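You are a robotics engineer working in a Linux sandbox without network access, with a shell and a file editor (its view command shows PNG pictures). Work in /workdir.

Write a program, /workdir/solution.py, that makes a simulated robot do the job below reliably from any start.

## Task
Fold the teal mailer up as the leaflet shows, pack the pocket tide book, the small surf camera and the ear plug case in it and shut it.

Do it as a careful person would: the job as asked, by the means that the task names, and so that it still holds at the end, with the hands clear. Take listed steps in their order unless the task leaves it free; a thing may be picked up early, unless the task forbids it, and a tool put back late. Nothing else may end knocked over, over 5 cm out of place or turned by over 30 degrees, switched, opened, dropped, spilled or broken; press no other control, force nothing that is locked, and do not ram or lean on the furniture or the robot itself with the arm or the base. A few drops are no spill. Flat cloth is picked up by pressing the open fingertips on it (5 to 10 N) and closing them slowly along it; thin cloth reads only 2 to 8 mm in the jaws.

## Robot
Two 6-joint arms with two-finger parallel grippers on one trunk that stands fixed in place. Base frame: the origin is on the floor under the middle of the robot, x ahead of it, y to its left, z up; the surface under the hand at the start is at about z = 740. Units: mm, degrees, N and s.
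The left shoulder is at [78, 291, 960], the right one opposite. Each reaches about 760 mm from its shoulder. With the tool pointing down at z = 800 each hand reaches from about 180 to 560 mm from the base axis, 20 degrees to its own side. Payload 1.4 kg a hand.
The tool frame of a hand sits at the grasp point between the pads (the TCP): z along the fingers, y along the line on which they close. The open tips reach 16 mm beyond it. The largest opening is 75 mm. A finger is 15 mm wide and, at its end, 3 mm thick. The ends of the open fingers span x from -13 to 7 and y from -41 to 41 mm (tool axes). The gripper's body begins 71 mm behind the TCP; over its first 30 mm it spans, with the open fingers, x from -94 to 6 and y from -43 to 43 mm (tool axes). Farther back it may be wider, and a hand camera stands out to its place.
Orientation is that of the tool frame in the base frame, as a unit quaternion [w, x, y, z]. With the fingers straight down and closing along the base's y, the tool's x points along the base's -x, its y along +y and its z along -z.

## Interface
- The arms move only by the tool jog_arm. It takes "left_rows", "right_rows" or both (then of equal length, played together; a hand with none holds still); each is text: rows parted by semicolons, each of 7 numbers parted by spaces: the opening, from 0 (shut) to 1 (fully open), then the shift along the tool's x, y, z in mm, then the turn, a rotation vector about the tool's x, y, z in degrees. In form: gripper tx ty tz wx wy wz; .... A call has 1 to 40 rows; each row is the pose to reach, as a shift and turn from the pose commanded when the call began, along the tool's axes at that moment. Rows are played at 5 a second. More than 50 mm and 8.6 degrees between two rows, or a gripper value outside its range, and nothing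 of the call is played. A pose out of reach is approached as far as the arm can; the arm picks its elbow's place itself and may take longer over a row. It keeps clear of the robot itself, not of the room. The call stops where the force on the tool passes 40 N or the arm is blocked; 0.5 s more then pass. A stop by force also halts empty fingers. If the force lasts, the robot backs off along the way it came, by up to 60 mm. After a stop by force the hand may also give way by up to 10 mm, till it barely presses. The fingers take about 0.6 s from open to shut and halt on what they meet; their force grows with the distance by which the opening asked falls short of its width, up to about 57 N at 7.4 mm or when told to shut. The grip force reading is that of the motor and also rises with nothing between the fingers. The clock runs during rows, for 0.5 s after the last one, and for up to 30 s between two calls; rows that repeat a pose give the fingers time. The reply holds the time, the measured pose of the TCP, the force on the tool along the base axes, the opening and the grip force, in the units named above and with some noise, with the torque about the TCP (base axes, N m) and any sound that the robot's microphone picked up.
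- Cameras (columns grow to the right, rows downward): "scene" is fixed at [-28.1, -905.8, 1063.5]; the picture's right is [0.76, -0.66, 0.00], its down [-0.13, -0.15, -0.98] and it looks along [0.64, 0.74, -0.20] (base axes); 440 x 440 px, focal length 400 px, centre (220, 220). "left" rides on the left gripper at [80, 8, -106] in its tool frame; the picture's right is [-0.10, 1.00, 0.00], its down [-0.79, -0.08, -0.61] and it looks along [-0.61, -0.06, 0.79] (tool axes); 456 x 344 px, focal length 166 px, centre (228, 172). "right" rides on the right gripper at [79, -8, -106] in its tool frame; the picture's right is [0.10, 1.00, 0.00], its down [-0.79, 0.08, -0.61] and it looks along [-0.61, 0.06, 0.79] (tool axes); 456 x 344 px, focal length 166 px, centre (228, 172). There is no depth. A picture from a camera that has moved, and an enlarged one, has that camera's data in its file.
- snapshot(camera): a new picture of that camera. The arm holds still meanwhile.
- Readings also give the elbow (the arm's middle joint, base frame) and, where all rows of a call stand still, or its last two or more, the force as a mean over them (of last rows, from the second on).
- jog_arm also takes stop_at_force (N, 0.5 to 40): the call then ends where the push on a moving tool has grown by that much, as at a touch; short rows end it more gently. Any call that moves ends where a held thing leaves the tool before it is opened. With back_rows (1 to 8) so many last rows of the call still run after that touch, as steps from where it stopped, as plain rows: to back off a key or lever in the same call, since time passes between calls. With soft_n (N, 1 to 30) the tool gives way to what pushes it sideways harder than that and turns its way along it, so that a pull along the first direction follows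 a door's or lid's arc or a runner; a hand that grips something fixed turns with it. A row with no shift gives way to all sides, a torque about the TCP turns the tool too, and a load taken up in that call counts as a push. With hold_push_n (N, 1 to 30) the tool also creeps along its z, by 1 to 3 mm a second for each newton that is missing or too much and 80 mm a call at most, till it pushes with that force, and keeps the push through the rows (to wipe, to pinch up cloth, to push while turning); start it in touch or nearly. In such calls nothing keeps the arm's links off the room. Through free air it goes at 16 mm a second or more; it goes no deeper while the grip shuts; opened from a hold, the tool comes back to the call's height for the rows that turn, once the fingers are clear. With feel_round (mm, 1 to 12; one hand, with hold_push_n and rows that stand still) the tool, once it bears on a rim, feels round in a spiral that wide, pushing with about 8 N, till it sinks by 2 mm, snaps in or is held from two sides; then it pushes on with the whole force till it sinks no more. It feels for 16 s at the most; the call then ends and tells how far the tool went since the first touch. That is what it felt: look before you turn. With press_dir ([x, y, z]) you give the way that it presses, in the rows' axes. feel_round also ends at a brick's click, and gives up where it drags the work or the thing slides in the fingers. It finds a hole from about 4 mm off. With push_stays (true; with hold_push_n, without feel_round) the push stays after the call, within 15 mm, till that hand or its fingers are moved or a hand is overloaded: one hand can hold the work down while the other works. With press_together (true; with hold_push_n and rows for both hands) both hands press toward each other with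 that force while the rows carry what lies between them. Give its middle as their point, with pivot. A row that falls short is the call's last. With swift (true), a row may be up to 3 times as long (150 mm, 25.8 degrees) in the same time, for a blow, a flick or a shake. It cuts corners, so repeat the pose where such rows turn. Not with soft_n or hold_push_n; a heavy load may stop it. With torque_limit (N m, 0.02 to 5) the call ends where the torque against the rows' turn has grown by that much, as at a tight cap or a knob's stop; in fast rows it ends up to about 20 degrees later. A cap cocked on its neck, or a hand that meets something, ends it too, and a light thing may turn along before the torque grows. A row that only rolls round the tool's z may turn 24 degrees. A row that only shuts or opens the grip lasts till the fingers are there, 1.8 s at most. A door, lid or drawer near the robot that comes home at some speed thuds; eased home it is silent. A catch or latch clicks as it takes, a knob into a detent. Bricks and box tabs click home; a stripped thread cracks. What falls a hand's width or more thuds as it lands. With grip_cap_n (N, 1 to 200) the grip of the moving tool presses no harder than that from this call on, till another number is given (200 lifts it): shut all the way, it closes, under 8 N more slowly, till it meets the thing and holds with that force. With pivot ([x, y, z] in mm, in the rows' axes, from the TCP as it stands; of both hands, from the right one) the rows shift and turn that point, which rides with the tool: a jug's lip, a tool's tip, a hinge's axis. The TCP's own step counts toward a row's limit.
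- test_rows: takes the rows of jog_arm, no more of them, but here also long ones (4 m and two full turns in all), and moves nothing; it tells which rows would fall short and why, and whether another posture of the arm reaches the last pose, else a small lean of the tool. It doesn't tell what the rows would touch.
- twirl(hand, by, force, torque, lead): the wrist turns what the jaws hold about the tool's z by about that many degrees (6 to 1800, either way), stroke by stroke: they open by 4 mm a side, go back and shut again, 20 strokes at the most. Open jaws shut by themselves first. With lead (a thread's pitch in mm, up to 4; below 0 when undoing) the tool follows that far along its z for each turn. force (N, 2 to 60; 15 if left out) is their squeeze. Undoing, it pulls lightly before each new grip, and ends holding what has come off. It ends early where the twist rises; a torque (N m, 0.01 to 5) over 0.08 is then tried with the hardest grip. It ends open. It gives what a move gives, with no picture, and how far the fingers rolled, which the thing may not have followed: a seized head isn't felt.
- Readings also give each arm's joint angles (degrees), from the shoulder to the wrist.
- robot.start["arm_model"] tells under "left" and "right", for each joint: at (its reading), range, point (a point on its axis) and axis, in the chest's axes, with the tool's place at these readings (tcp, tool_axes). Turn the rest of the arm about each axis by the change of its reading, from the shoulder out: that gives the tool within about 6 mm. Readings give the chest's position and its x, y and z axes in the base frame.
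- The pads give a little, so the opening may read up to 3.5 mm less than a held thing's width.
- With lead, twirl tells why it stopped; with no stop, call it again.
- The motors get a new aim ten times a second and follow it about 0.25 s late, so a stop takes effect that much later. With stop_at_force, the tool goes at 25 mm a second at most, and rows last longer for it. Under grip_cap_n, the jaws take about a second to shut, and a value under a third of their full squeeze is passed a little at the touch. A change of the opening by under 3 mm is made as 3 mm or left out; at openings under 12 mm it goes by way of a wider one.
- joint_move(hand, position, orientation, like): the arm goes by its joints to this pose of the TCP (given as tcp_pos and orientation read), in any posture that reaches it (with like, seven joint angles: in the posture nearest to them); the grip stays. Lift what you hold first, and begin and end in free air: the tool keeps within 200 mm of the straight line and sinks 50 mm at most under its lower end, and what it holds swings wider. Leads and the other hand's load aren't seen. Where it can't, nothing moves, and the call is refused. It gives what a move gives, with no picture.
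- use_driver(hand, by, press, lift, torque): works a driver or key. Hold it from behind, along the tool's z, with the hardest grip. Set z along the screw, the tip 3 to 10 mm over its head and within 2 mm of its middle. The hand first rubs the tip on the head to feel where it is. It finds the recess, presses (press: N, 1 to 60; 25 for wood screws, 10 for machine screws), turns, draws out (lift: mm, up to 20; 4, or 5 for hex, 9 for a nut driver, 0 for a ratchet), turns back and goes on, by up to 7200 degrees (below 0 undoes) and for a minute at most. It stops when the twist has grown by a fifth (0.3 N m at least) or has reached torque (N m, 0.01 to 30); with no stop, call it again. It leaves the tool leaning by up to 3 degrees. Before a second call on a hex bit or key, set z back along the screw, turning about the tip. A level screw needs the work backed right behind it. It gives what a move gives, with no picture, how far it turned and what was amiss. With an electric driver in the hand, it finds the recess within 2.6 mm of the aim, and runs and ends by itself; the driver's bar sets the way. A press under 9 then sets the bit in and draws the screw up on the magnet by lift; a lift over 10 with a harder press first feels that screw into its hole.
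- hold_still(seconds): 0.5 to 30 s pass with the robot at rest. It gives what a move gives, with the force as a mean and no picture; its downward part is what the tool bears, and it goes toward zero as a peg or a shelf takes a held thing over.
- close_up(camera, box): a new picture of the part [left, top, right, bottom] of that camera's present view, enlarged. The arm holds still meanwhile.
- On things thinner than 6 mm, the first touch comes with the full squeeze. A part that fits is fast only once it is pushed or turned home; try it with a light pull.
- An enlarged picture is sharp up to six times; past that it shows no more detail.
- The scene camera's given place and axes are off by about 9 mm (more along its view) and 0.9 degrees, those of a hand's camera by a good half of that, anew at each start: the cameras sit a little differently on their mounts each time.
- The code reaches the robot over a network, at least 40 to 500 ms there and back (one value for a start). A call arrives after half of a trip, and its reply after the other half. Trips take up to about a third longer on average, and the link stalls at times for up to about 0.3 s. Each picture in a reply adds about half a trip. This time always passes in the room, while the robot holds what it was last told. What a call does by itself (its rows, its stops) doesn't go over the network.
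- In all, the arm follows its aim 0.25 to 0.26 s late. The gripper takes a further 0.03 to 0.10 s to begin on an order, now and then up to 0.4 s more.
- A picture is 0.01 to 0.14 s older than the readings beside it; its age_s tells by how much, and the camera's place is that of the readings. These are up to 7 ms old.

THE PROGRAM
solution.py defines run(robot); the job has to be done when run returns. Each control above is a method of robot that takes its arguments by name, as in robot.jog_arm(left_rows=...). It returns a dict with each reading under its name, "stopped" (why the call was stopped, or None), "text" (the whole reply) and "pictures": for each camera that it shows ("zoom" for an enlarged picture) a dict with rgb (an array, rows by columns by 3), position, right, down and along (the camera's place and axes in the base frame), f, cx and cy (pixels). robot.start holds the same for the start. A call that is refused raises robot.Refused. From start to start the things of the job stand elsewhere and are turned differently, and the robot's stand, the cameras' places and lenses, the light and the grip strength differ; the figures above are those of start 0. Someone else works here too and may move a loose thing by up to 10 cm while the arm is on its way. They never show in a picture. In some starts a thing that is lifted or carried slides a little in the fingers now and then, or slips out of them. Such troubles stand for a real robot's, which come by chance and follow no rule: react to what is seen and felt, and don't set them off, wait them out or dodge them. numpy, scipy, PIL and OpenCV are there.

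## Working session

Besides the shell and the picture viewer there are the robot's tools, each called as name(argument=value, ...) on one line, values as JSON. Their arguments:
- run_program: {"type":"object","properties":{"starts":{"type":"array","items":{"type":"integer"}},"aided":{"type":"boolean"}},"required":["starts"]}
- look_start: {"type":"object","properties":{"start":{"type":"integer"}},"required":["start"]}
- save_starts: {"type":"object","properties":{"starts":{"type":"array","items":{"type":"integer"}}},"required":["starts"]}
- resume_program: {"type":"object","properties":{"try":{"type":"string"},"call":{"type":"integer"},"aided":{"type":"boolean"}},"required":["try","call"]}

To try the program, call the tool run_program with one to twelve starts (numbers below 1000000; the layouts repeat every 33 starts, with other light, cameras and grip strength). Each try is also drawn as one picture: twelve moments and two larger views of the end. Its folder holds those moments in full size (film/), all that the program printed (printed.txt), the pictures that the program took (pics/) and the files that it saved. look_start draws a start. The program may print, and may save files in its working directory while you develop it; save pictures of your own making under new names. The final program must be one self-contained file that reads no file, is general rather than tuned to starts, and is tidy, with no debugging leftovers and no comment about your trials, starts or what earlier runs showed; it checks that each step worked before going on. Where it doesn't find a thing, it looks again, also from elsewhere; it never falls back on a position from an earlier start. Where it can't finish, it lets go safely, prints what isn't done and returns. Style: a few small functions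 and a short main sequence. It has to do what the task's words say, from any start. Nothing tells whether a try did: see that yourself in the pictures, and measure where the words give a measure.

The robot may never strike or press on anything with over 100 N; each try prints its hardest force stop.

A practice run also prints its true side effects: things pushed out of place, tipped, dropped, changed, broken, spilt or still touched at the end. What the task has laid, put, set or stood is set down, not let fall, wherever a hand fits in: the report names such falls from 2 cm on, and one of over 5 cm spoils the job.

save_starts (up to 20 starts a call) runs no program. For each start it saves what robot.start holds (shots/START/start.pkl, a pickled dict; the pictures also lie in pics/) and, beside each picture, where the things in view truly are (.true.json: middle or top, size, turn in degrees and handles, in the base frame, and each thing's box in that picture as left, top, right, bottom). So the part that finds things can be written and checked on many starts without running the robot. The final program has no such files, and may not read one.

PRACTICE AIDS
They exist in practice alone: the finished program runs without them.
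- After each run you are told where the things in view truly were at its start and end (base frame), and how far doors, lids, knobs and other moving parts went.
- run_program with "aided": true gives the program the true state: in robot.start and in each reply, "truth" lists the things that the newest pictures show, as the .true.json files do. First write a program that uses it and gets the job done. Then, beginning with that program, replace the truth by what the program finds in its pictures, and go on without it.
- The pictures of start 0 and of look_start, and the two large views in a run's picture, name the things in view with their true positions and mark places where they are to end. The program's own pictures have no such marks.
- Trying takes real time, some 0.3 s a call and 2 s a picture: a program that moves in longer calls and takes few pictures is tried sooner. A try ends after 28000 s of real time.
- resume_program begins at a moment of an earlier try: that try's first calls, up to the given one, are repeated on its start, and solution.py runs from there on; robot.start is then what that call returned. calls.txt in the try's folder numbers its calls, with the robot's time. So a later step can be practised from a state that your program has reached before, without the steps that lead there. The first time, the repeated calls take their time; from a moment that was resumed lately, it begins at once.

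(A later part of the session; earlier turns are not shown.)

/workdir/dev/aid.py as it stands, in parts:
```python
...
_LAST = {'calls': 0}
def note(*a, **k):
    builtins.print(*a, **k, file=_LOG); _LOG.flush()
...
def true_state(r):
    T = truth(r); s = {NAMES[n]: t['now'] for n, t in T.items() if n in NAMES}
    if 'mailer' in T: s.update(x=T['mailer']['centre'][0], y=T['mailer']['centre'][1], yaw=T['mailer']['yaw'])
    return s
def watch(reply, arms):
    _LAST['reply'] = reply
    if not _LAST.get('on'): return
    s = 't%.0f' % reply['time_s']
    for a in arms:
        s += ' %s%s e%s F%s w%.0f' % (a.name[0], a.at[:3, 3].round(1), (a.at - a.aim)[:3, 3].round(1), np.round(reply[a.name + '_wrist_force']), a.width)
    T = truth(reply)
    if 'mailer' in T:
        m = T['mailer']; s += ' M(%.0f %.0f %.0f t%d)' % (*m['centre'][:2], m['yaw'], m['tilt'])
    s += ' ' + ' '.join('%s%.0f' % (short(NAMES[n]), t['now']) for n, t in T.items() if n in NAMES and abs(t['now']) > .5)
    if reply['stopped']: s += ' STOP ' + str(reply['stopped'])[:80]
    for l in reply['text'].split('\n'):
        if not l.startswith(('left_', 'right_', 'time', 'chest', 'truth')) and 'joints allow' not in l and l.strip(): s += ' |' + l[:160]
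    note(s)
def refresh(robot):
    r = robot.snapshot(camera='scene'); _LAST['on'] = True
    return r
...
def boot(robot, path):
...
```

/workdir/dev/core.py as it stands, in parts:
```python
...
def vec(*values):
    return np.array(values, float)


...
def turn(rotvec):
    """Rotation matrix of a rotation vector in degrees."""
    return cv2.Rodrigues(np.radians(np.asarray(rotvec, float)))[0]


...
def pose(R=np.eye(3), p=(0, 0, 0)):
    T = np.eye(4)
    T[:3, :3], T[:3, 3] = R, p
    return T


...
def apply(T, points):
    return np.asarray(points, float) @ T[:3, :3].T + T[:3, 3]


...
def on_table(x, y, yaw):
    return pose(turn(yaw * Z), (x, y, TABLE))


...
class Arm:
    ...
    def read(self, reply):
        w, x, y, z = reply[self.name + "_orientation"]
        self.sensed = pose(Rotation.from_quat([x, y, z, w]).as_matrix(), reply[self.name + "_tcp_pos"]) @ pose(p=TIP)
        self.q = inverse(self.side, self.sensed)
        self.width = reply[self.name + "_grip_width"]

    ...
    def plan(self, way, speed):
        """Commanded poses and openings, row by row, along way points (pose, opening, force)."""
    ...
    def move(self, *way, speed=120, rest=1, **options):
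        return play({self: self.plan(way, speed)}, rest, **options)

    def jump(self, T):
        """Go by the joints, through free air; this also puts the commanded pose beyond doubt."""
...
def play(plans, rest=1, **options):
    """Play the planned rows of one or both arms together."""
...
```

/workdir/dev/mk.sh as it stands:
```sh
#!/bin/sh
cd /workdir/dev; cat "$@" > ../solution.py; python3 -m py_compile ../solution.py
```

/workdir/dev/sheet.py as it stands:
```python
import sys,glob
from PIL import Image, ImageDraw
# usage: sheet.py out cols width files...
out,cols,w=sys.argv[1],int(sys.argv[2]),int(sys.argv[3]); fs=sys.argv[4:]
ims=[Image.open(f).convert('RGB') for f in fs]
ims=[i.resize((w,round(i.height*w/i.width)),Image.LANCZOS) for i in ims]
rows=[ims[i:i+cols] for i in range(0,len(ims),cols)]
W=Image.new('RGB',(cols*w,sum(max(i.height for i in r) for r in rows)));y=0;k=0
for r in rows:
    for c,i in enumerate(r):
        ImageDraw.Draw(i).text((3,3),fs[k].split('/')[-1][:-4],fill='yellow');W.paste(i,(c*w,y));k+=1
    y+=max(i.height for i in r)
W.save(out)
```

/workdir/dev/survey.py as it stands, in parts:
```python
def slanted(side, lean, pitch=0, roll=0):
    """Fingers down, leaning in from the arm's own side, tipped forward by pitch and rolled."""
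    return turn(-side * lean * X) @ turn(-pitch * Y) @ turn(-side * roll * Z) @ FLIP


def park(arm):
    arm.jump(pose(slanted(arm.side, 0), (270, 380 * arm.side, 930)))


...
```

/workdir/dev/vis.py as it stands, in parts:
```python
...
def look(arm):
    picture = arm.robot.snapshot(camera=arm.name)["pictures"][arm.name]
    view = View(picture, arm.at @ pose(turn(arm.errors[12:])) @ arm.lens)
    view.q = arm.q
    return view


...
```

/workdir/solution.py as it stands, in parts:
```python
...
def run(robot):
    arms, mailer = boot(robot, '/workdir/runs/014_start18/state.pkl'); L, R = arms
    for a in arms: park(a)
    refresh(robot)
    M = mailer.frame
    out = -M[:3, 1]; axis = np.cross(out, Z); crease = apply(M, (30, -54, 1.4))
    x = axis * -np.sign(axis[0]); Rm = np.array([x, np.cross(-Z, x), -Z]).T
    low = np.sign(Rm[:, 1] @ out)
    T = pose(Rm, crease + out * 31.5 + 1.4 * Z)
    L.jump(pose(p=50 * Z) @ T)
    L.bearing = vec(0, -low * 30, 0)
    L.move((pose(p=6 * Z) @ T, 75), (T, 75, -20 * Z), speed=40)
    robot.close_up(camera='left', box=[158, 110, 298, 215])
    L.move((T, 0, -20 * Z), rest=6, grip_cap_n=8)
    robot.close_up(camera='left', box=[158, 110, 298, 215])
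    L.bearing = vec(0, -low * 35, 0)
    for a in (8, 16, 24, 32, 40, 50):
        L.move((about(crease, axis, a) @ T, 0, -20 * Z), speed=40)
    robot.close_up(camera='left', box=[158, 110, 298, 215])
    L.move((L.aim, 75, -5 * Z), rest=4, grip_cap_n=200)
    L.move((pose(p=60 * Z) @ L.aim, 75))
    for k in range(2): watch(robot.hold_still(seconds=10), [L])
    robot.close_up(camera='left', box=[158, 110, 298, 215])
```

View /workdir/v/a.png

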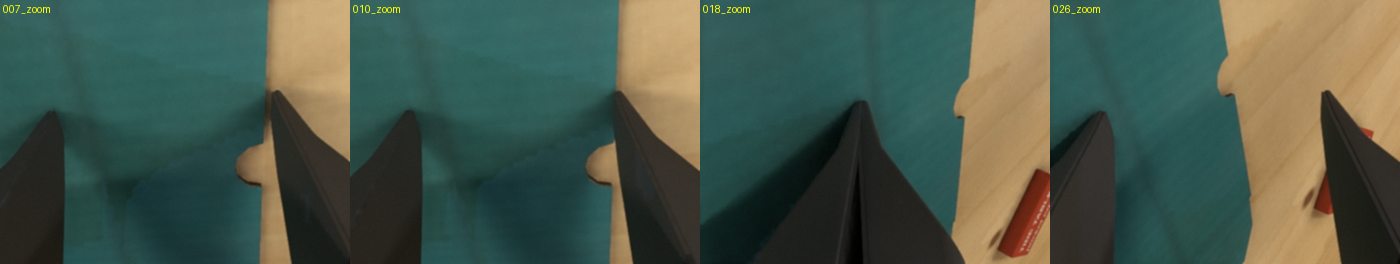

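```bash
cd /workdir; cat > dev/e11.py <<'EOF'
def run(robot):
    arms, mailer = boot(robot, '/workdir/runs/014_start18/state.pkl'); L, R = arms
    for a in arms: park(a)
    refresh(robot)
    M0 = mailer.frame; t0 = true_state(_LAST['reply'])
    H = slanted(-1, 45)
    R.jump(pose(H, apply(M0, (20, 20, 60))))
    R.move((pose(H, apply(M0, (20, 20, 10))), 0), (pose(H, apply(M0, (20, 20, 4))), 0, -22 * Z), speed=60)
    R.move((R.aim, 0, -22 * Z + 6 * Y), speed=60)
    for lean, w, push in ((3, 30, 8), (30, 30, 8), (15, 30, 5), (15, 30, 14), (30, 30, 14)):
        t = true_state(_LAST['reply'])
        M = on_table(*[mailer[k] + t[k] - t0[k] for k in ('x', 'y', 'yaw')]); out = -M[:3, 1]
        note('lean', lean, 'push', push)
        def lifter(angle, radius):
            z = -out * np.sin(np.radians(lean)) - Z * np.cos(np.radians(lean)); x = np.cross(out, Z); x *= -np.sign(x[0])
            Rm = np.array([x, np.cross(z, x), z]).T
            low = np.sign(Rm[:, 1] @ out); L.bearing = vec(0, low * w / 2, 0)
            d = out * np.cos(np.radians(angle)) + Z * np.sin(np.radians(angle))
            return pose(Rm, apply(M, (25, -54, 1.4)) + d * radius) @ pose(p=(0, -low * w / 2, 0)), d
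        T, d = lifter(0, 72)
        _LAST['on'] = False
        L.jump(pose(p=50 * Z) @ T)
        L.move((pose(p=6 * Z) @ T, w), (T, w, -4 * Z), speed=40)
        T, d = lifter(0, 63)
        _LAST['on'] = True
        L.move((T, w, -4 * Z), (T, w, -4 * Z - push * d), speed=30)
        best = 0
        for a in range(4, 50, 4):
            T, d = lifter(a, 63)
            L.move((T, w, -push * d + (1 + a / 10) * np.cross(d, np.cross(Z, d))), speed=30)
            now = true_state(_LAST['reply'])['front']
            if now < best - 1 or (a > 8 and now < 1): break
            best = max(best, now)
        L.move((lifter(a, 85)[0], w), speed=60)
        if true_state(_LAST['reply'])['front'] > 3: break
    for k in range(2): watch(robot.hold_still(seconds=10), [L])
EOF
sh dev/mk.sh core.py model.py vis.py survey.py aid.py e11.py
```

```text
(no output)
```

resume_program(try="014_start18", call=1, aided=true)

```text
start 18: the program ran to its end; ended at 88 s after 52 calls; force stops 0; side effects: lost mailer is still touched; picture: runs/019_start18/film.png
truly, at the start (base frame, mm): teal mailer middle [433.0, 79.0, 741.0], turned 175.0 degrees; pocket tide book middle [633.0, 312.0, 748.0], turned 135.0 degrees; teal mailer inside top [432.0, 75.0, 743.0], turned 175.0 degrees; small surf camera middle [420.0, -291.0, 752.0], turned 172.0 degrees; ear plug case middle [297.0, 305.0, 749.0], turned -176.0 degrees; teal mailer right back ear middle [315.0, 4.0, 741.0], turned to 0.0 degrees (shut 90.0, open 0.0); teal mailer right lid wing middle [316.0, -82.0, 741.0], turned to 0.0 degrees (shut 90.0, open 0.0); teal mailer right wall top middle [276.0, 92.0, 741.0], turned to -0.0 degrees (shut 90.0, open 0.0); teal mailer right inner wall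 middle [242.0, 95.0, 741.0], turned to -0.0 degrees (shut 90.0, open 0.0); teal mailer right outer wall middle [311.0, 89.0, 741.0], turned to -0.0 degrees (shut 90.0, open 0.0); teal mailer right front ear middle [329.0, 172.0, 741.0], turned to -0.0 degrees (shut 90.0, open 0.0); teal mailer back wall middle [426.0, -7.0, 741.0], turned to -0.0 degrees (shut 90.0, open 0.0); teal mailer lid middle [418.0, -90.0, 741.0], turned to -0.0 degrees (shut 90.0, open 0.0); teal mailer front wall middle [440.0, 164.0, 741.0], turned to 0.0 degrees (shut 90.0, open 0.0); teal mailer tuck flap middle [412.0, -170.0, 741.0], turned to -0.0 degrees (shut 90.0, open 0.0); teal mailer left lid wing middle [521.0, -99.0, 741.0], turned to 0.0 degrees (shut 90.0, open 0.0)
truly, at the end (base frame, mm): teal mailer middle [433.0, 80.0, 741.0], turned 175.0 degrees; pocket tide book middle [633.0, 312.0, 748.0], turned 135.0 degrees; teal mailer inside top [433.0, 76.0, 743.0], turned 175.0 degrees; small surf camera middle [420.0, -291.0, 752.0], turned 172.0 degrees; ear plug case middle [297.0, 305.0, 749.0], turned -176.0 degrees; teal mailer back wall middle [426.0, -5.0, 741.0], turned to 0.0 degrees (shut 90.0, open 0.0); teal mailer front wall middle [440.0, 164.0, 747.0], turned to 11.1 degrees (shut 90.0, open 0.0); teal mailer right outer wall middle [311.0, 90.0, 742.0], turned to 0.0 degrees (shut 90.0, open 0.0); teal mailer right back ear middle [315.0, 6.0, 742.0], turned to 0.0 degrees (shut 90.0, open 0.0); teal mailer right front ear middle [330.0, 173.0, 747.0], turned to 0.0 degrees (shut 90.0, open 0.0); teal mailer right wall top middle [276.0, 93.0, 742.0], turned to -0.0 degrees (shut 90.0, open 0.0); teal mailer lid middle [419.0, -89.0, 742.0], turned to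 -0.0 degrees (shut 90.0, open 0.0); teal mailer left back ear middle [537.0, -13.0, 742.0], turned to 0.0 degrees (shut 90.0, open 0.0); teal mailer left outer wall middle [555.0, 69.0, 741.0], turned to 0.0 degrees (shut 90.0, open 0.0); teal mailer left front ear middle [551.0, 154.0, 747.0], turned to 0.0 degrees (shut 90.0, open 0.0); teal mailer right lid wing middle [316.0, -80.0, 742.0], turned to 0.0 degrees (shut 90.0, open 0.0)
truly, parts that move: teal mailer right back ear turns from 90 (shut) to 0 (open) degrees: 0 at the start, 0 to 0 on the way, 0 at the end; teal mailer right lid wing turns from 90 (shut) to 0 (open) degrees: 0 at the start, 0 to 0 on the way, 0 at the end; teal mailer right wall top turns from 90 (shut) to 0 (open) degrees: -0 at the start, -0 to -0 on the way, -0 at the end; teal mailer right inner wall turns from 90 (shut) to 0 (open) degrees: -0 at the start, -0 to -0 on the way, -0 at the end; teal mailer right outer wall turns from 90 (shut) to 0 (open) degrees: -0 at the start, -0 to -0 on the way, 0 at the end; teal mailer right front ear turns from 90 (shut) to 0 (open) degrees: -0 at the start, -0 to -0 on the way, 0 at the end; teal mailer back wall turns from 90 (shut) to 0 (open) degrees: -0 at the start, -0 to -0 on the way, 0 at the end; teal mailer lid turns from 90 (shut) to 0 (open) degrees: -0 at the start, -0 to -0 on the way, -0 at the end
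```

```bash
cd /workdir; cut -c1-100 runs/019_start18/log.txt | sed 's/ w30//'
```

```text
t2 l[269.2 383.1 929.2] e[-0.8  3.1 -0.8] F[-1.  0. -0.] w75 M(433 79 175 t0) 
t4 r[ 272.5 -380.5  930.4] e[ 2.5 -0.5  0.4] F[4. 1. 2.] w75 M(433 79 175 t0) 
t6 r[421.4  67.4 800.2] e[-5.   0.5  0.2] F[-4. -2.  2.] w75 M(433 79 175 t0) 
t9 r[421.9  63.  740.9] e[-4.6 -3.9 -3.1] F[-4. -3. 26.] w0 M(433 79 175 t0) 
t10 r[420.4  65.8 741.9] e[-6.  -1.1 -2.1] F[-4. -9. 25.] w0 M(433 79 175 t0) 
lean 3 push 8
t15 l[428.1 188.2 743.2] e[-2.  -0.7  1. ] F[-1. 10.  6.] M(433 79 175 t0) 
t16 l[428.3 188.  745.9] e[-1.8 -0.8 -0.7] F[ 2.  8. -2.] M(433 79 175 t0) fr1
t18 l[428.2 187.8 749.1] e[-1.8 -0.6 -1.9] F[ 1.  9. -3.] M(433 79 175 t0) fr4
t18 l[428.4 187.4 752.2] e[-1.6 -0.2 -3.1] F[ 0.  9. -3.] M(433 79 175 t0) fr7
t20 l[421.2 146.  760.4] e[ -8.7 -40.5   0.8] F[-1. -0. -1.] M(433 79 175 t0) 
t21 l[429.3 205.8 764.7] e[-2.1 -1.9 -0.9] F[ 2. -1. -1.] M(433 79 175 t0) 
lean 30 push 8
t26 l[427.2 191.2 750.6] e[-2.9  0.3  1.7] F[-0.  9.  5.] M(433 79 175 t0) 
t27 l[427.1 190.4 754.8] e[-3.1 -0.4  1.5] F[ 3.  9. -4.] M(433 79 175 t0) fr1
t28 l[426.9 189.8 757. ] e[-3.2 -0.5 -0.7] F[ 3.  9. -4.] M(433 79 175 t0) fr3
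t29 l[427.  189.8 759.4] e[-3.1  0.2 -2.6] F[-0.  9. -2.] M(433 79 175 t0) fr5
t30 l[426.7 189.2 762.2] e[-3.3  0.7 -4.1] F[ 1. 10. -3.] M(433 79 175 t0) fr8
t31 l[427.3 188.6 765.3] e[-2.6  1.5 -5.2] F[ 2. 11. -3.] M(433 79 175 t0) fr11
t32 l[427.3 187.8 768.4] e[-2.5  2.2 -6.2] F[ 2. 10. -5.] M(433 79 175 t0) fr14
t34 l[426.9 187.1 770.3] e[-2.7  3.5 -8.1] F[-1. 10. -3.] M(433 79 175 t0) fr16
t35 l[421.3 146.3 789.9] e[ -8.2 -35.1   7.6] F[ 1. -1. -2.] M(433 79 175 t0) 
t36 l[431.8 198.3 792.8] e[ 1.  -1.8 -1.2] F[ 0. -0. -2.] M(433 79 175 t0) 
lean 15 push 5
t41 l[425.1 190.8 745.8] e[-5.   1.4  0.5] F[-0.  6.  7.] M(433 79 175 t0) 
t42 l[425.4 190.5 747.5] e[-4.6  1.2 -2.2] F[ 1.  6. -2.] M(433 79 175 t0) fr1
t43 l[425.6 189.9 754.2] e[-4.4  1.   0.2] F[ 6.  5. -5.] M(433 79 175 t0) fr6
t44 l[425.5 189.6 756.6] e[-4.4  1.5 -1.8] F[ 0.  6. -2.] M(433 79 175 t0) fr8
t45 l[427.9 161.4 770.4] e[ -2.  -25.6   7.8] F[ 0.  0. -1.] M(433 79 175 t0) fr2
t47 l[435.4 206.  770. ] e[ 4.  -2.1  1.3] F[ 3. -0. -2.] M(433 80 175 t0) fr2
lean 15 push 14
t52 l[427.8 187.6 746.5] e[-2.3 -2.9  1.3] F[-4. 15.  7.] w31 M(433 80 175 t0) fr1
t53 l[427.9 187.4 748.2] e[-2.1 -2.9 -1.5] F[ 2. 14. -2.] w31 M(433 80 175 t0) fr2
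t54 l[428.5 187.3 751.5] e[-1.5 -2.6 -2.6] F[ 3. 14. -2.] w31 M(433 80 175 t0) fr5
t55 l[428.4 186.8 754.4] e[-1.6 -2.3 -4. ] F[ 2. 14. -3.] w31 M(433 80 175 t0) fr8
t56 l[428.1 186.4 757.4] e[-1.8 -1.6 -5.3] F[ 1. 14. -3.] w31 M(433 80 175 t0) fr10
t57 l[428.2 185.9 759.6] e[-1.6 -0.8 -7.2] F[ 1. 14. -2.] w31 M(433 79 175 t0) fr12
t58 l[428.1 185.  762.7] e[-1.6 -0.  -8.2] F[-1. 14. -2.] w31 M(433 79 175 t0) fr16
t59 l[428.  184.5 764.9] e[ -1.6   1.4 -10. ] F[ 2. 15. -3.] w31 M(433 79 175 t0) fr17
t60 l[427.8 183.8 766.1] e[ -1.6   2.9 -12.5] F[ 1. 15. -2.] w31 M(433 79 175 t0) fr19
t62 l[427.9 182.9 768.7] e[ -1.4   4.5 -13.7] F[ 2. 14. -1.] w31 M(433 79 175 t0) fr22
t62 l[427.9 182.1 770.6] e[ -1.1   6.3 -15.2] F[ 1. 13. -1.] w31 M(433 79 175 t0) fr24
t64 l[427.7 181.2 772.9] e[ -1.1   8.3 -16.2] F[ 1. 14. -1.] w31 M(433 79 175 t0) fr26
t65 l[427.7 180.1 774.7] e[ -0.9  10.5 -17.4] F[ 0. 12.  0.] w31 M(433 79 175 t0) fr28
t66 l[431.6 186.  808.4] e[ 1.9  1.6 -0.1] F[ 0.  0. -1.] M(433 79 175 t0) fr11
t77 l[431.6 186.  808.4] e[ 1.9  1.6 -0.1] F[-0. -1. -1.] M(433 80 175 t0) fr11
t88 l[431.6 186.  808.4] e[ 1.9  1.6 -0.1] F[ 0. -0. -1.] M(433 80 175 t0) fr11
```

```bash
cd /workdir
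cat > dev/e12.py <<'EOF'
def run(robot):
    arms, mailer = boot(robot, '/workdir/runs/014_start18/state.pkl'); L, R = arms
    L.jump(pose(p=40 * Z) @ L.at); R.jump(pose(p=40 * Z) @ R.at)
    refresh(robot)
    M = mailer.frame
    H = slanted(-1, 55)
    R.move((pose(H, apply(M, (0, 45, 40))), 0),(pose(H, apply(M, (0, 45, 10))), 0), (pose(H, apply(M, (0, 45, 4))), 0, -20 * Z), speed=60)
    out = -M[:3, 1]
    def lifter(angle, radius, lean=60):
        z = -out * np.sin(np.radians(lean)) - Z * np.cos(np.radians(lean)); x = np.cross(out, Z); x *= -np.sign(x[0])
        Rm = np.array([x, np.cross(z, x), z]).T
        d = out * np.cos(np.radians(angle)) + Z * np.sin(np.radians(angle))
        return pose(Rm, apply(M, (25, -54, 1.4)) + d * radius), 0, 4 * np.cross(d, np.cross(Z, d))
    L.move(lifter(30, 100)[:2])
    L.move(lifter(2, 80)[:2], lifter(2, 52)[:2], speed=60)
    now = 11
    for a in (45, 70, 90, 110, 130, 150):
        way = [lifter(b, 50) for b in np.linspace(now - 8, a, 6)]
        L.move(*way, speed=80)
        L.move(*[w[:2] for w in way[::-1]], speed=80)
        now = true_state(_LAST['reply'])['front']
    for k in range(2): watch(robot.hold_still(seconds=30), [L])
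    refresh(robot); look(L)
EOF
sh dev/mk.sh core.py model.py vis.py survey.py aid.py e12.py
```

```text
(no output)
```

resume_program(try="019_start18", call=50, aided=true)

```text
start 18: the program ran to its end; ended at 167 s after 22 calls; force stops 1, the hardest at 40 N; side effects: lost mailer is still touched; picture: runs/020_start18/film.png
truly, at the start (base frame, mm): teal mailer middle [433.0, 79.0, 741.0], turned 175.0 degrees; pocket tide book middle [633.0, 312.0, 748.0], turned 135.0 degrees; teal mailer inside top [432.0, 75.0, 743.0], turned 175.0 degrees; small surf camera middle [420.0, -291.0, 752.0], turned 172.0 degrees; ear plug case middle [297.0, 305.0, 749.0], turned -176.0 degrees; teal mailer right back ear middle [315.0, 4.0, 741.0], turned to 0.0 degrees (shut 90.0, open 0.0); teal mailer right lid wing middle [316.0, -82.0, 741.0], turned to 0.0 degrees (shut 90.0, open 0.0); teal mailer right wall top middle [276.0, 92.0, 741.0], turned to -0.0 degrees (shut 90.0, open 0.0); teal mailer right inner wall middle [242.0, 95.0, 741.0], turned to -0.0 degrees (shut 90.0, open 0.0); teal mailer right outer wall middle [311.0, 89.0, 741.0], turned to -0.0 degrees (shut 90.0, open 0.0); teal mailer right front ear middle [329.0, 172.0, 741.0], turned to -0.0 degrees (shut 90.0, open 0.0); teal mailer back wall middle [426.0, -7.0, 741.0], turned to -0.0 degrees (shut 90.0, open 0.0); teal mailer lid middle [418.0, -90.0, 741.0], turned to -0.0 degrees (shut 90.0, open 0.0); teal mailer front wall middle [440.0, 164.0, 741.0], turned to 0.0 degrees (shut 90.0, open 0.0); teal mailer tuck flap middle [412.0, -170.0, 741.0], turned to -0.0 degrees (shut 90.0, open 0.0); teal mailer left lid wing middle [521.0, -99.0, 741.0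], turned to 0.0 degrees (shut 90.0, open 0.0)
truly, at the end (base frame, mm): teal mailer middle [433.0, 32.0, 741.0], turned 179.0 degrees; pocket tide book middle [633.0, 312.0, 748.0], turned 135.0 degrees; teal mailer inside top [433.0, 28.0, 743.0], turned 179.0 degrees; small surf camera middle [420.0, -291.0, 752.0], turned 172.0 degrees; ear plug case middle [297.0, 305.0, 749.0], turned -176.0 degrees; teal mailer back wall middle [431.0, -54.0, 741.0], turned to -0.0 degrees (shut 90.0, open 0.0); teal mailer front wall middle [435.0, 116.0, 747.0], turned to 9.9 degrees (shut 90.0, open 0.0); teal mailer right outer wall middle [310.0, 35.0, 742.0], turned to 0.0 degrees (shut 90.0, open 0.0); teal mailer left outer wall middle [555.0, 28.0, 742.0], turned to 0.0 degrees (shut 90.0, open 0.0); teal mailer right front ear middle [324.0, 118.0, 747.0], turned to 0.0 degrees (shut 90.0, open 0.0); teal mailer right back ear middle [320.0, -50.0, 742.0], turned to 0.1 degrees (shut 90.0, open 0.0); teal mailer left back ear middle [542.0, -55.0, 742.0], turned to 0.2 degrees (shut 90.0, open 0.0); teal mailer left front ear middle [546.0, 112.0, 747.0], turned to -0.0 degrees (shut 90.0, open 0.0); teal mailer right wall top middle [276.0, 35.0, 742.0], turned to -0.0 degrees (shut 90.0, open 0.0); teal mailer lid middle [429.0, -138.0, 742.0], turned to 0.0 degrees (shut 90.0, open 0.0); teal mailer right lid wing middle [326.0, -136.0, 742.0], turned to 0.0 degrees (shut 90.0, open 0.0)
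truly, parts that move: teal mailer right back ear turns from 90 (shut) to 0 (open) degrees: 0 at the start, 0 to 0.1 on the way, 0.1 at the end; teal mailer right lid wing turns from 90 (shut) to 0 (open) degrees: 0 at the start, 0 to 0 on the way, 0 at the end; teal mailer right wall top turns from 90 (shut) to 0 (open) degrees: -0 at the start, -0 to -0 on the way, -0 at the end; teal mailer right inner wall turns from 90 (shut) to 0 (open) degrees: -0 at the start, -0 to -0 on the way, -0 at the end; teal mailer right outer wall turns from 90 (shut) to 0 (open) degrees: -0 at the start, -0 to 0.1 on the way, 0 at the end; teal mailer right front ear turns from 90 (shut) to 0 (open) degrees: -0 at the start, -0 to -0 on the way, 0 at the end; teal mailer back wall turns from 90 (shut) to 0 (open) degrees: -0 at the start, -0.1 to 5.4 on the way, -0 at the end; teal mailer lid turns from 90 (shut) to 0 (open) degrees: -0 at the start, -0 to 0.1 on the way, 0 at the end
```

```bash
cd /workdir; cut -c1-130 runs/020_start18/log.txt
```

```text
t66 l[427.6 184.7 806.6] e[-0.1  4.2 -8.2] F[ 4. -1. -1.] w30 M(433 79 175 t0) fr9
t66 r[417.6  67.3 776.1] e[-3.4 -0.  -5.9] F[ 3.  1. -2.] w0 M(433 79 175 t0) fr9
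t70 r[440.8  37.  741.4] e[-3.8 -3.5 -2.6] F[-4. -3. 22.] w0 M(433 79 175 t0) fr9
t72 l[434.5 227.7 791.5] e[1.7 0.2 0.1] F[1. 1. 0.] w0 M(433 79 175 t0) fr9
t74 l[429.1 208.7 747.9] e[0. 0. 0.] F[-0.  0.  0.] w0 M(433 78 175 t0) fr9 STOP stopped in row 7 (left hand): the force on the to
t76 l[426.8 176.5 777.7] e[-2.3  0.2  1. ] F[ 2.  5. -3.] w0 M(433 60 176 t5) fr23 ba5 |stops so far: 1, the hardest at 40 N
t78 l[432.2 193.3 743.6] e[ 2.   2.4 -0.4] F[-4. -2.  4.] w0 M(434 59 176 t0) fr12 |stops so far: 1, the hardest at 40 N
t80 l[424.8 152.9 788.1] e[-3.  -5.3 -0.3] F[ 6.  2. -3.] w0 M(433 59 176 t0) fr12 |stops so far: 1, the hardest at 40 N
t83 l[432.6 192.2 743.6] e[ 2.4  1.3 -0.9] F[-2. -1.  3.] w0 M(433 59 176 t0) fr12 |stops so far: 1, the hardest at 40 N
t85 l[424.  150.6 776.6] e[ -2.6   9.6 -14.8] F[ 3.  4. -3.] w0 M(433 32 178 t4) fr25 ba4 |stops so far: 1, the hardest at 40 N
t87 l[433.  193.1 743.6] e[ 2.8  2.2 -1. ] F[-2. -1.  4.] w0 M(433 31 179 t0) fr10 |stops so far: 1, the hardest at 40 N
t90 l[423.6 125.7 784.2] e[-1.8  1.7 -4.2] F[ 4.  0. -2.] w0 M(433 31 179 t0) fr10 |stops so far: 1, the hardest at 40 N
t93 l[430.9 191.7 743.3] e[0.7 0.7 0.3] F[-4. -2.  5.] w0 M(433 31 179 t0) fr10 |stops so far: 1, the hardest at 40 N
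t96 l[425.3 110.8 780.3] e[1.  1.8 0.6] F[2. 2. 1.] w0 M(433 31 179 t0) fr10 |stops so far: 1, the hardest at 40 N
t99 l[433.9 191.4 743.6] e[3.7 0.4 0.5] F[-4. -3.  4.] w0 M(433 31 179 t0) fr10 |stops so far: 1, the hardest at 40 N
t102 l[423.1  98.9 769.7] e[-0.5  1.   3.3] F[ 1. -0.  0.] w0 M(433 31 179 t0) fr10 |stops so far: 1, the hardest at 40 N
t105 l[433.4 191.9 743.6] e[3.2 1.  0.6] F[-4. -3.  4.] w0 M(433 31 179 t0) fr10 |stops so far: 1, the hardest at 40 N
t136 l[433.4 191.9 743.6] e[3.2 1.  0.6] F[-3. -1.  4.] w0 M(433 32 179 t0) fr10 |stops so far: 1, the hardest at 40 N
t166 l[433.4 191.9 743.6] e[3.2 1.  0.6] F[-1. -1.  3.] w0 M(433 32 179 t0) fr10 |stops so far: 1, the hardest at 40 N
```

```bash
cd /workdir; grep -o "STOP.*" runs/020_start18/log.txt | cut -c1-600; ls runs/020_start18/film; python3 dev/sheet.py v/a.png 2 700 runs/020_start18/film/0[56]*.png
```

```text
STOP stopped in row 7 (left hand): the force on the tool passed its limit at 40 N (th |stops so far: 1, the hardest at 40 N |stopped in row 7 (left hand): the force on the tool passed its limit at 40 N (the readings are from after the stop); the commanded pose is now the measured one
00_0s.png
01_11s.png
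02_22s.png
03_32s.png
04_44s.png
05_55s.png
06_67s.png
07_78s.png
08_90s.png
09_102s.png
10_166s.png
11_167s.png
```

View /workdir/v/a.png

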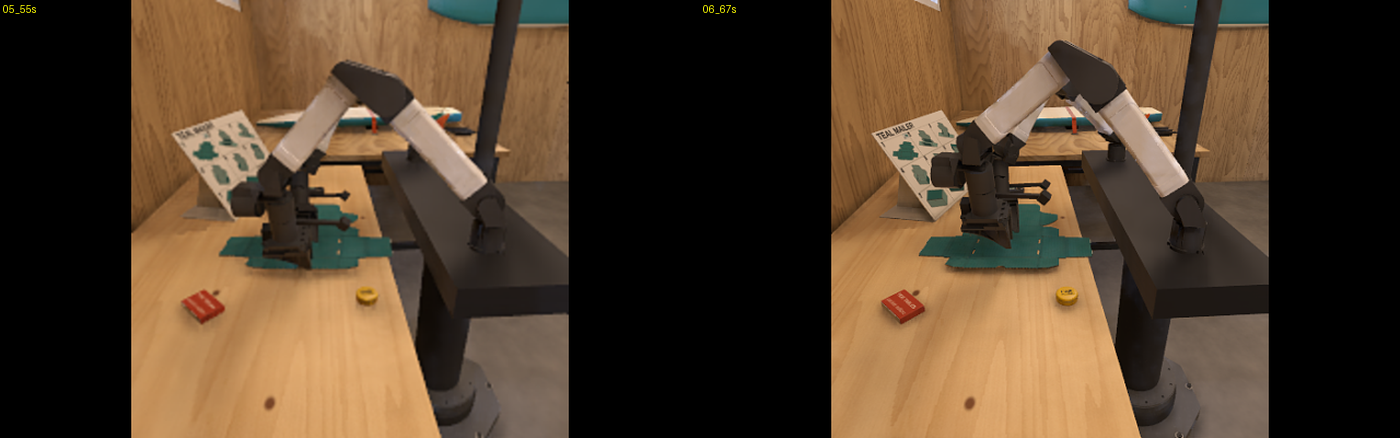

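```bash
cd /workdir; python3 - <<'EOF'
s=open('dev/e12.py').read()
s=s.replace("(0, 45, ","(0, -20, ").replace("0, -20 * Z), speed=60)","0, -20 * Z), speed=40)")
s=s.replace("""    L.move(lifter(2, 80)[:2], lifter(2, 52)[:2], speed=60)""","""    L.move(lifter(8, 80)[:2]); L.move((lifter(0, 80)[0], 0, -2 * Z), speed=25); L.move((lifter(0, 50)[0], 0, -2 * Z), speed=25)""").replace("lean=60","lean=55")
open('dev/e12.py','w').write(s)
s=open('dev/aid.py').read()
s=s.replace("""    if reply['stopped']: s += ' STOP ' + str(reply['stopped'])[:80]\n""","").replace("'chest', 'truth'))","'chest', 'truth', 'stops so far'))")
open('dev/aid.py','w').write(s)
EOF
sh dev/mk.sh core.py model.py vis.py survey.py aid.py e12.py
```

```text
(no output)
```

resume_program(try="019_start18", call=50, aided=true)

```text
start 18: the program ran to its end; ended at 166 s after 24 calls; force stops 0; side effects: lost mailer is still touched; picture: runs/021_start18/film.png
truly, at the start (base frame, mm): teal mailer middle [433.0, 79.0, 741.0], turned 175.0 degrees; pocket tide book middle [633.0, 312.0, 748.0], turned 135.0 degrees; teal mailer inside top [432.0, 75.0, 743.0], turned 175.0 degrees; small surf camera middle [420.0, -291.0, 752.0], turned 172.0 degrees; ear plug case middle [297.0, 305.0, 749.0], turned -176.0 degrees; teal mailer right back ear middle [315.0, 4.0, 741.0], turned to 0.0 degrees (shut 90.0, open 0.0); teal mailer right lid wing middle [316.0, -82.0, 741.0], turned to 0.0 degrees (shut 90.0, open 0.0); teal mailer right wall top middle [276.0, 92.0, 741.0], turned to -0.0 degrees (shut 90.0, open 0.0); teal mailer right inner wall middle [242.0, 95.0, 741.0], turned to -0.0 degrees (shut 90.0, open 0.0); teal mailer right outer wall middle [311.0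, 89.0, 741.0], turned to -0.0 degrees (shut 90.0, open 0.0); teal mailer right front ear middle [329.0, 172.0, 741.0], turned to -0.0 degrees (shut 90.0, open 0.0); teal mailer back wall middle [426.0, -7.0, 741.0], turned to -0.0 degrees (shut 90.0, open 0.0); teal mailer lid middle [418.0, -90.0, 741.0], turned to -0.0 degrees (shut 90.0, open 0.0); teal mailer front wall middle [440.0, 164.0, 741.0], turned to 0.0 degrees (shut 90.0, open 0.0); teal mailer tuck flap middle [412.0, -170.0, 741.0], turned to -0.0 degrees (shut 90.0, open 0.0); teal mailer left lid wing middle [521.0, -99.0, 741.0], turned to 0.0 degrees (shut 90.0, open 0.0)
truly, at the end (base frame, mm): teal mailer middle [434.0, 80.0, 741.0], turned 175.0 degrees; pocket tide book middle [633.0, 312.0, 748.0], turned 135.0 degrees; teal mailer inside top [433.0, 76.0, 743.0], turned 175.0 degrees; small surf camera middle [420.0, -291.0, 752.0], turned 172.0 degrees; ear plug case middle [297.0, 305.0, 749.0], turned -176.0 degrees; teal mailer front wall middle [439.0, 144.0, 771.0], turned to 71.6 degrees (shut 90.0, open 0.0); teal mailer back wall middle [426.0, -5.0, 741.0], turned to 0.0 degrees (shut 90.0, open 0.0); teal mailer right front ear middle [328.0, 154.0, 770.0], turned to -1.1 degrees (shut 90.0, open 0.0); teal mailer right outer wall middle [311.0, 91.0, 742.0], turned to 0.0 degrees (shut 90.0, open 0.0); teal mailer left back ear middle [537.0, -13.0, 742.0], turned to 0.0 degrees (shut 90.0, open 0.0); teal mailer right back ear middle [316.0, 6.0, 742.0], turned to 0.0 degrees (shut 90.0, open 0.0); teal mailer right wall top middle [277.0, 94.0, 742.0], turned to -0.0 degrees (shut 90.0, open 0.0); teal mailer lid middle [419.0, -88.0, 742.0], turned to -0.0 degrees (shut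 90.0, open 0.0); teal mailer right inner wall middle [243.0, 97.0, 742.0], turned to -0.0 degrees (shut 90.0, open 0.0); teal mailer right lid wing middle [317.0, -80.0, 742.0], turned to -0.0 degrees (shut 90.0, open 0.0); teal mailer tuck flap middle [412.0, -168.0, 741.0], turned to 0.0 degrees (shut 90.0, open 0.0)
truly, parts that move: teal mailer right back ear turns from 90 (shut) to 0 (open) degrees: 0 at the start, 0 to 0 on the way, 0 at the end; teal mailer right lid wing turns from 90 (shut) to 0 (open) degrees: 0 at the start, 0 to 0 on the way, -0 at the end; teal mailer right wall top turns from 90 (shut) to 0 (open) degrees: -0 at the start, -0 to -0 on the way, -0 at the end; teal mailer right inner wall turns from 90 (shut) to 0 (open) degrees: -0 at the start, -0 to -0 on the way, -0 at the end; teal mailer right outer wall turns from 90 (shut) to 0 (open) degrees: -0 at the start, -0 to -0 on the way, 0 at the end; teal mailer right front ear turns from 90 (shut) to 0 (open) degrees: -0 at the start, -2.6 to -0 on the way, -1.1 at the end; teal mailer back wall turns from 90 (shut) to 0 (open) degrees: -0 at the start, -0 to -0 on the way, 0 at the end; teal mailer lid turns from 90 (shut) to 0 (open) degrees: -0 at the start, -0 to -0 on the way, -0 at the end
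```

```bash
cd /workdir; cut -c1-130 runs/021_start18/log.txt
```

```text
t66 l[426.5 185.5 805.3] e[-1.2  5.  -9.4] F[ 3. -1. -2.] w30 M(433 79 175 t0) fr10
t66 r[416.3  66.7 774.9] e[-4.7 -0.7 -7.1] F[ 2.  0. -2.] w0 M(433 79 175 t0) fr10
t71 r[446.3 102.4 741.2] e[-2.9 -3.  -2.8] F[-4. -5. 23.] w0 M(433 79 175 t0) fr10
t73 l[433.9 227.6 790.4] e[ 1.1  0.1 -1. ] F[-4. -2.  0.] w0 M(433 79 175 t0) fr10
t74 l[430.  220.  751.6] e[-2.3 -0.1 -0.9] F[-2.  0.  2.] w0 M(433 79 175 t0) fr10
t76 l[429.8 220.5 742.3] e[-2.5 -0.4  0.9] F[-2. -0.  3.] w0 M(433 79 175 t0) fr10
t78 l[435.1 200.4 742.6] e[4.9 9.5 1.2] F[ 2.  3. -0.] w0 M(433 80 175 t0) fr10
t80 l[431.5 179.6 775.8] e[ 2.4  3.3 -1. ] F[ 1.  5. -4.] w0 M(433 80 175 t0) fr45
t82 l[430.2 193.4 742.7] e[ 0.   2.5 -1.3] F[2. 2. 2.] w0 M(433 80 175 t0) fr20
t84 l[428.  169.8 777.5] e[  0.2  11.7 -10.9] F[ 3.  6. -3.] w0 M(433 80 175 t0) fr55
t86 l[428.6 193.1 746.5] e[-1.5  3.2 -5.1] F[-3. -2.  2.] w0 M(433 80 175 t0) fr25
t88 l[427.1 154.7 782. ] e[ 0.4 13.6 -9.4] F[ 4.  6. -2.] w0 M(433 80 175 t0) fr77
t90 l[429.6 191.9 750.5] e[-0.4  3.3 -5.9] F[-3. -1.  1.] w0 M(433 80 175 t0) fr37
t92 l[427.1 136.3 783.3] e[ 1.6 12.3 -5.1] F[ 3.  4. -1.] w0 M(433 80 175 t0) fr103
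t94 l[429.9 186.9 762.5] e[ 0.2  2.3 -3.4] F[-5. -2.  1.] w0 M(433 80 175 t0) fr52
t96 l[426.3 120.  780.2] e[ 2.  11.   0.5] F[1. 4. 2.] w0 M(433 80 175 t0) fr124
t98 l[429.4 178.1 773.7] e[ 0.2  0.9 -2.1] F[-4. -2.  1.] w0 M(433 80 175 t0) fr63
t102 l[424.4 109.6 776.7] e[ 0.8 11.8 10.3] F[-0.  6.  4.] w0 M(433 80 175 t0) fr136 Rfe-3 Lfe-3
t105 l[429.5 170.5 782.1] e[ 0.8  0.8 -0.3] F[-2. -0.  2.] w0 M(433 80 175 t0) fr72 Rfe-1 Lfe-1
t135 l[429.5 170.5 782.1] e[ 0.8  0.8 -0.3] F[-3. -1.  2.] w0 M(433 80 175 t0) fr72 Rfe-1 Lfe-1
t166 l[429.5 170.5 782.1] e[ 0.8  0.8 -0.3] F[-1. -1. -0.] w0 M(434 80 175 t0) fr72 Rfe-1 Lfe-1
```

```bash
cd /workdir
cat > dev/e13.py <<'EOF'
def run(robot):
    arms, mailer = boot(robot, '/workdir/runs/014_start18/state.pkl'); L, R = arms
    L.jump(pose(p=10 * Z) @ L.at); R.jump(pose(p=20 * Z) @ R.at)
    refresh(robot)
    M = mailer.frame
    H = slanted(-1, 55)
    R.move((pose(H, apply(M, (0, 0, 10))), 0), (pose(H, apply(M, (0, 0, 4))), 0, -20 * Z), speed=30)
    out = -M[:3, 1]
    def lifter(angle, radius, lean=45):
        z = -out * np.sin(np.radians(lean)) - Z * np.cos(np.radians(lean)); x = np.cross(out, Z); x *= -np.sign(x[0])
        Rm = np.array([x, np.cross(z, x), z]).T
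        d = out * np.cos(np.radians(angle)) + Z * np.sin(np.radians(angle))
        return pose(Rm, apply(M, (25, -54, 1.4)) + d * radius), 0, 5 * np.cross(d, np.cross(Z, d))
    for a, dwell in ((135, 20), (135, 0), (135, 0), (160, 0), (175, 0), (175, 20)):
        way = [lifter(b, 48) for b in np.linspace(50, a, 6)]
        L.move(*way, speed=80)
        if dwell: watch(robot.hold_still(seconds=dwell), [L])
        L.move(*[w[:2] for w in way[::-1]], speed=80)
    for k in range(1): watch(robot.hold_still(seconds=30), [L])
    refresh(robot); look(L)
EOF
sh dev/mk.sh core.py model.py vis.py survey.py aid.py e13.py; tail -7 runs/021_start18/calls.txt
```

```text
68 98.5 s jog_arm
69 101.6 s jog_arm
70 104.6 s jog_arm
71 135.3 s hold_still
72 165.9 s hold_still
73 166.1 s snapshot
74 166.3 s snapshot
```

resume_program(try="021_start18", call=70, aided=true)

```text
start 18: the program ran to its end; ended at 213 s after 21 calls; force stops 0; side effects: lost mailer is still touched; picture: runs/022_start18/film.png
truly, at the start (base frame, mm): teal mailer middle [433.0, 79.0, 741.0], turned 175.0 degrees; pocket tide book middle [633.0, 312.0, 748.0], turned 135.0 degrees; teal mailer inside top [432.0, 75.0, 743.0], turned 175.0 degrees; small surf camera middle [420.0, -291.0, 752.0], turned 172.0 degrees; ear plug case middle [297.0, 305.0, 749.0], turned -176.0 degrees; teal mailer right back ear middle [315.0, 4.0, 741.0], turned to 0.0 degrees (shut 90.0, open 0.0); teal mailer right lid wing middle [316.0, -82.0, 741.0], turned to 0.0 degrees (shut 90.0, open 0.0); teal mailer right wall top middle [276.0, 92.0, 741.0], turned to -0.0 degrees (shut 90.0, open 0.0); teal mailer right inner wall middle [242.0, 95.0, 741.0], turned to -0.0 degrees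 (shut 90.0, open 0.0); teal mailer right outer wall middle [311.0, 89.0, 741.0], turned to -0.0 degrees (shut 90.0, open 0.0); teal mailer right front ear middle [329.0, 172.0, 741.0], turned to -0.0 degrees (shut 90.0, open 0.0); teal mailer back wall middle [426.0, -7.0, 741.0], turned to -0.0 degrees (shut 90.0, open 0.0); teal mailer lid middle [418.0, -90.0, 741.0], turned to -0.0 degrees (shut 90.0, open 0.0); teal mailer front wall middle [440.0, 164.0, 741.0], turned to 0.0 degrees (shut 90.0, open 0.0); teal mailer tuck flap middle [412.0, -170.0, 741.0], turned to -0.0 degrees (shut 90.0, open 0.0); teal mailer left lid wing middle [521.0, -99.0, 741.0], turned to 0.0 degrees (shut 90.0, open 0.0)
truly, at the end (base frame, mm): teal mailer middle [434.0, 79.0, 741.0], turned 175.0 degrees; pocket tide book middle [633.0, 312.0, 748.0], turned 135.0 degrees; teal mailer inside top [433.0, 75.0, 743.0], turned 175.0 degrees; small surf camera middle [420.0, -291.0, 752.0], turned 172.0 degrees; ear plug case middle [297.0, 305.0, 749.0], turned -176.0 degrees; teal mailer front wall middle [438.0, 135.0, 773.0], turned to 86.8 degrees (shut 90.0, open 0.0); teal mailer back wall middle [427.0, -6.0, 741.0], turned to 0.0 degrees (shut 90.0, open 0.0); teal mailer right front ear middle [328.0, 149.0, 771.0], turned to -11.6 degrees (shut 90.0, open 0.0); teal mailer right outer wall middle [312.0, 89.0, 742.0], turned to 0.0 degrees (shut 90.0, open 0.0); teal mailer left front ear middle [549.0, 130.0, 771.0], turned to -11.6 degrees (shut 90.0, open 0.0); teal mailer right back ear middle [316.0, 5.0, 742.0], turned to 0.0 degrees (shut 90.0, open 0.0); teal mailer left back ear middle [538.0, -14.0, 742.0], turned to 0.0 degrees (shut 90.0, open 0.0); teal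 mailer right wall top middle [277.0, 92.0, 742.0], turned to -0.0 degrees (shut 90.0, open 0.0); teal mailer lid middle [420.0, -90.0, 742.0], turned to -0.0 degrees (shut 90.0, open 0.0); teal mailer right lid wing middle [317.0, -81.0, 742.0], turned to -0.0 degrees (shut 90.0, open 0.0); teal mailer right inner wall middle [243.0, 95.0, 742.0], turned to -0.0 degrees (shut 90.0, open 0.0)
truly, parts that move: teal mailer right back ear turns from 90 (shut) to 0 (open) degrees: 0 at the start, 0 to 0 on the way, 0 at the end; teal mailer right lid wing turns from 90 (shut) to 0 (open) degrees: 0 at the start, 0 to 0 on the way, -0 at the end; teal mailer right wall top turns from 90 (shut) to 0 (open) degrees: -0 at the start, -0 to -0 on the way, -0 at the end; teal mailer right inner wall turns from 90 (shut) to 0 (open) degrees: -0 at the start, -0 to -0 on the way, -0 at the end; teal mailer right outer wall turns from 90 (shut) to 0 (open) degrees: -0 at the start, -0 to -0 on the way, 0 at the end; teal mailer right front ear turns from 90 (shut) to 0 (open) degrees: -0 at the start, -24.7 to -0 on the way, -11.6 at the end; teal mailer back wall turns from 90 (shut) to 0 (open) degrees: -0 at the start, -0 to -0 on the way, 0 at the end; teal mailer lid turns from 90 (shut) to 0 (open) degrees: -0 at the start, -0 to -0 on the way, -0 at the end
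```

```bash
cd /workdir; cut -c1-130 runs/022_start18/log.txt
```

```text
t106 l[427.9 170.5 783.9] e[-1.6 -0.1 -8.1] F[ 4.  0. -2.] w0 M(433 80 175 t0) fr72 Rfe-1 Lfe-1
t106 r[440.3 101.6 750.1] e[ -6.   -1.1 -11.1] F[ 5.  3. -4.] w0 M(433 80 175 t0) fr72 Rfe-1 Lfe-1
t109 r[444.   82.5 741.2] e[-3.7 -3.  -2.8] F[-3. -2. 23.] w0 M(433 80 175 t0) fr72 Rfe-1 Lfe-1
t112 l[426.5 120.4 777.2] e[ 2.2 13.2  1.8] F[1. 3. 2.] w0 M(433 80 175 t0) fr126 Rfe-1 Lfe-1
t132 l[426.5 120.4 777.2] e[ 2.2 13.2  1.8] F[-0.  4.  2.] w0 M(433 80 175 t0) fr127 Rfe-1 Lfe-1
t134 l[429.5 175.6 775.1] e[ 0.6  3.7 -3.1] F[-3. -1.  1.] w0 M(433 80 175 t0) fr72 Rfe-1 Lfe-1
t136 l[425.8 119.8 777.1] e[ 1.5 12.6  1.8] F[1. 3. 2.] w0 M(433 80 175 t0) fr127 Rfe-1 Lfe-1
t138 l[429.2 174.9 774.9] e[ 0.4  3.  -3.2] F[-3. -1.  1.] w0 M(433 80 175 t0) fr72 Rfe-1 Lfe-1
t141 l[427.  119.3 777.4] e[ 2.8 12.   2. ] F[1. 3. 3.] w0 M(433 80 175 t0) fr127 Rfe-1 Lfe-1
t143 l[429.5 174.3 774.8] e[ 0.7  2.4 -3.4] F[-3. -0.  0.] w0 M(433 80 175 t0) fr72 Rfe-1 Lfe-1
t146 l[425.  111.2 772.6] e[ 1.5 15.2 14.7] F[-1.  8.  5.] w0 M(433 80 175 t0) fr138 Rfe-7 Lfe-7
t149 l[430.  173.8 776.5] e[ 1.2  1.9 -1.6] F[-4. -1.  0.] w0 M(433 80 175 t0) fr78 Rfe-1 Lfe-1
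t152 l[423.3 108.9 770.1] e[ 0.  15.5 24.5] F[-3. 10.  8.] w0 M(433 80 175 t0) fr142 Rfe-15 Lfe-15
t155 l[429.5 172.6 777. ] e[ 0.6  0.7 -1.2] F[-2. -1.  0.] w0 M(433 80 175 t0) fr81 Rfe-6 Lfe-6
t158 l[423.6 108.2 770. ] e[ 0.3 14.8 24.4] F[-4. 10.  8.] w0 M(433 80 175 t0) fr144 Rfe-19 Lfe-19
t179 l[423.6 108.2 770. ] e[ 0.3 14.8 24.4] F[-2. 10.  7.] w0 M(434 79 175 t0) fr145 Rfe-25 Lfe-25
t182 l[429.9 172.1 777.3] e[ 1.1  0.2 -0.9] F[-4. -1.  2.] w0 M(434 79 175 t0) fr87 Rfe-12 Lfe-12
t213 l[429.9 172.1 777.3] e[ 1.1  0.2 -0.9] F[-1. -1.  1.] w0 M(434 79 175 t0) fr87 Rfe-12 Lfe-12
```

```bash
cd /workdir
cat > dev/e14.py <<'EOF'
def about(point, axis, angle):
    R = turn(axis * angle); return pose(R, point - R @ point)
def run(robot):
    arms, mailer = boot(robot, '/workdir/runs/014_start18/state.pkl'); L, R = arms
    for a in arms: park(a)
    refresh(robot)
    c = apply(mailer.frame, (0, 0, 2.8))
    T = pose(slanted(1, 0), c)
    L.jump(pose(p=40 * Z) @ T)
    L.move((pose(p=6 * Z) @ T, 75)); L.move((T, 75, -6 * Z), speed=25)
    L.move((pose(p=(-50, 0, 0)) @ T, 75, -6 * Z + (-2, 0, 0)), speed=50)
    L.move((T, 75, -6 * Z + (2, 0, 0)), speed=50)
    L.move((about(c, Z, -30) @ T, 75, -6 * Z), speed=50)
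    L.move((T, 75, -6 * Z), speed=50)
    L.move((T, 75, -2 * Z), speed=50)
    L.move((about(c, Z, -30) @ T, 75, -2 * Z), speed=50)
    L.move((T, 75, -2 * Z), speed=50)
    L.move((pose(p=40 * Z) @ T, 0))
    note('two hands')
    P = {L: pose(slanted(1, 30), c + (0, 70, 0)), R: pose(slanted(-1, 30), c + (0, -150, 0))}
    for a in arms: a.jump(pose(p=40 * Z) @ P[a])
    play({a: a.plan([(pose(p=6 * Z) @ P[a], 0)], 100) for a in arms})
    play({a: a.plan([(P[a], 0, -5 * Z)], 25) for a in arms})
    m = c + (0, -40, 0)
    for way in ((10, 20, 30), (20, 10, 0)):
        play({a: a.plan([(pose(P[a][:3, :3], apply(about(m, Z, k), P[a][:3, 3])), 0, -5 * Z) for k in way], 50) for a in arms})
    play({a: a.plan([(pose(p=(-40, 30, 0)) @ P[a], 0, -5 * Z)], 50) for a in arms})
EOF
sh dev/mk.sh core.py model.py vis.py survey.py aid.py e14.py
```

```text
(no output)
```

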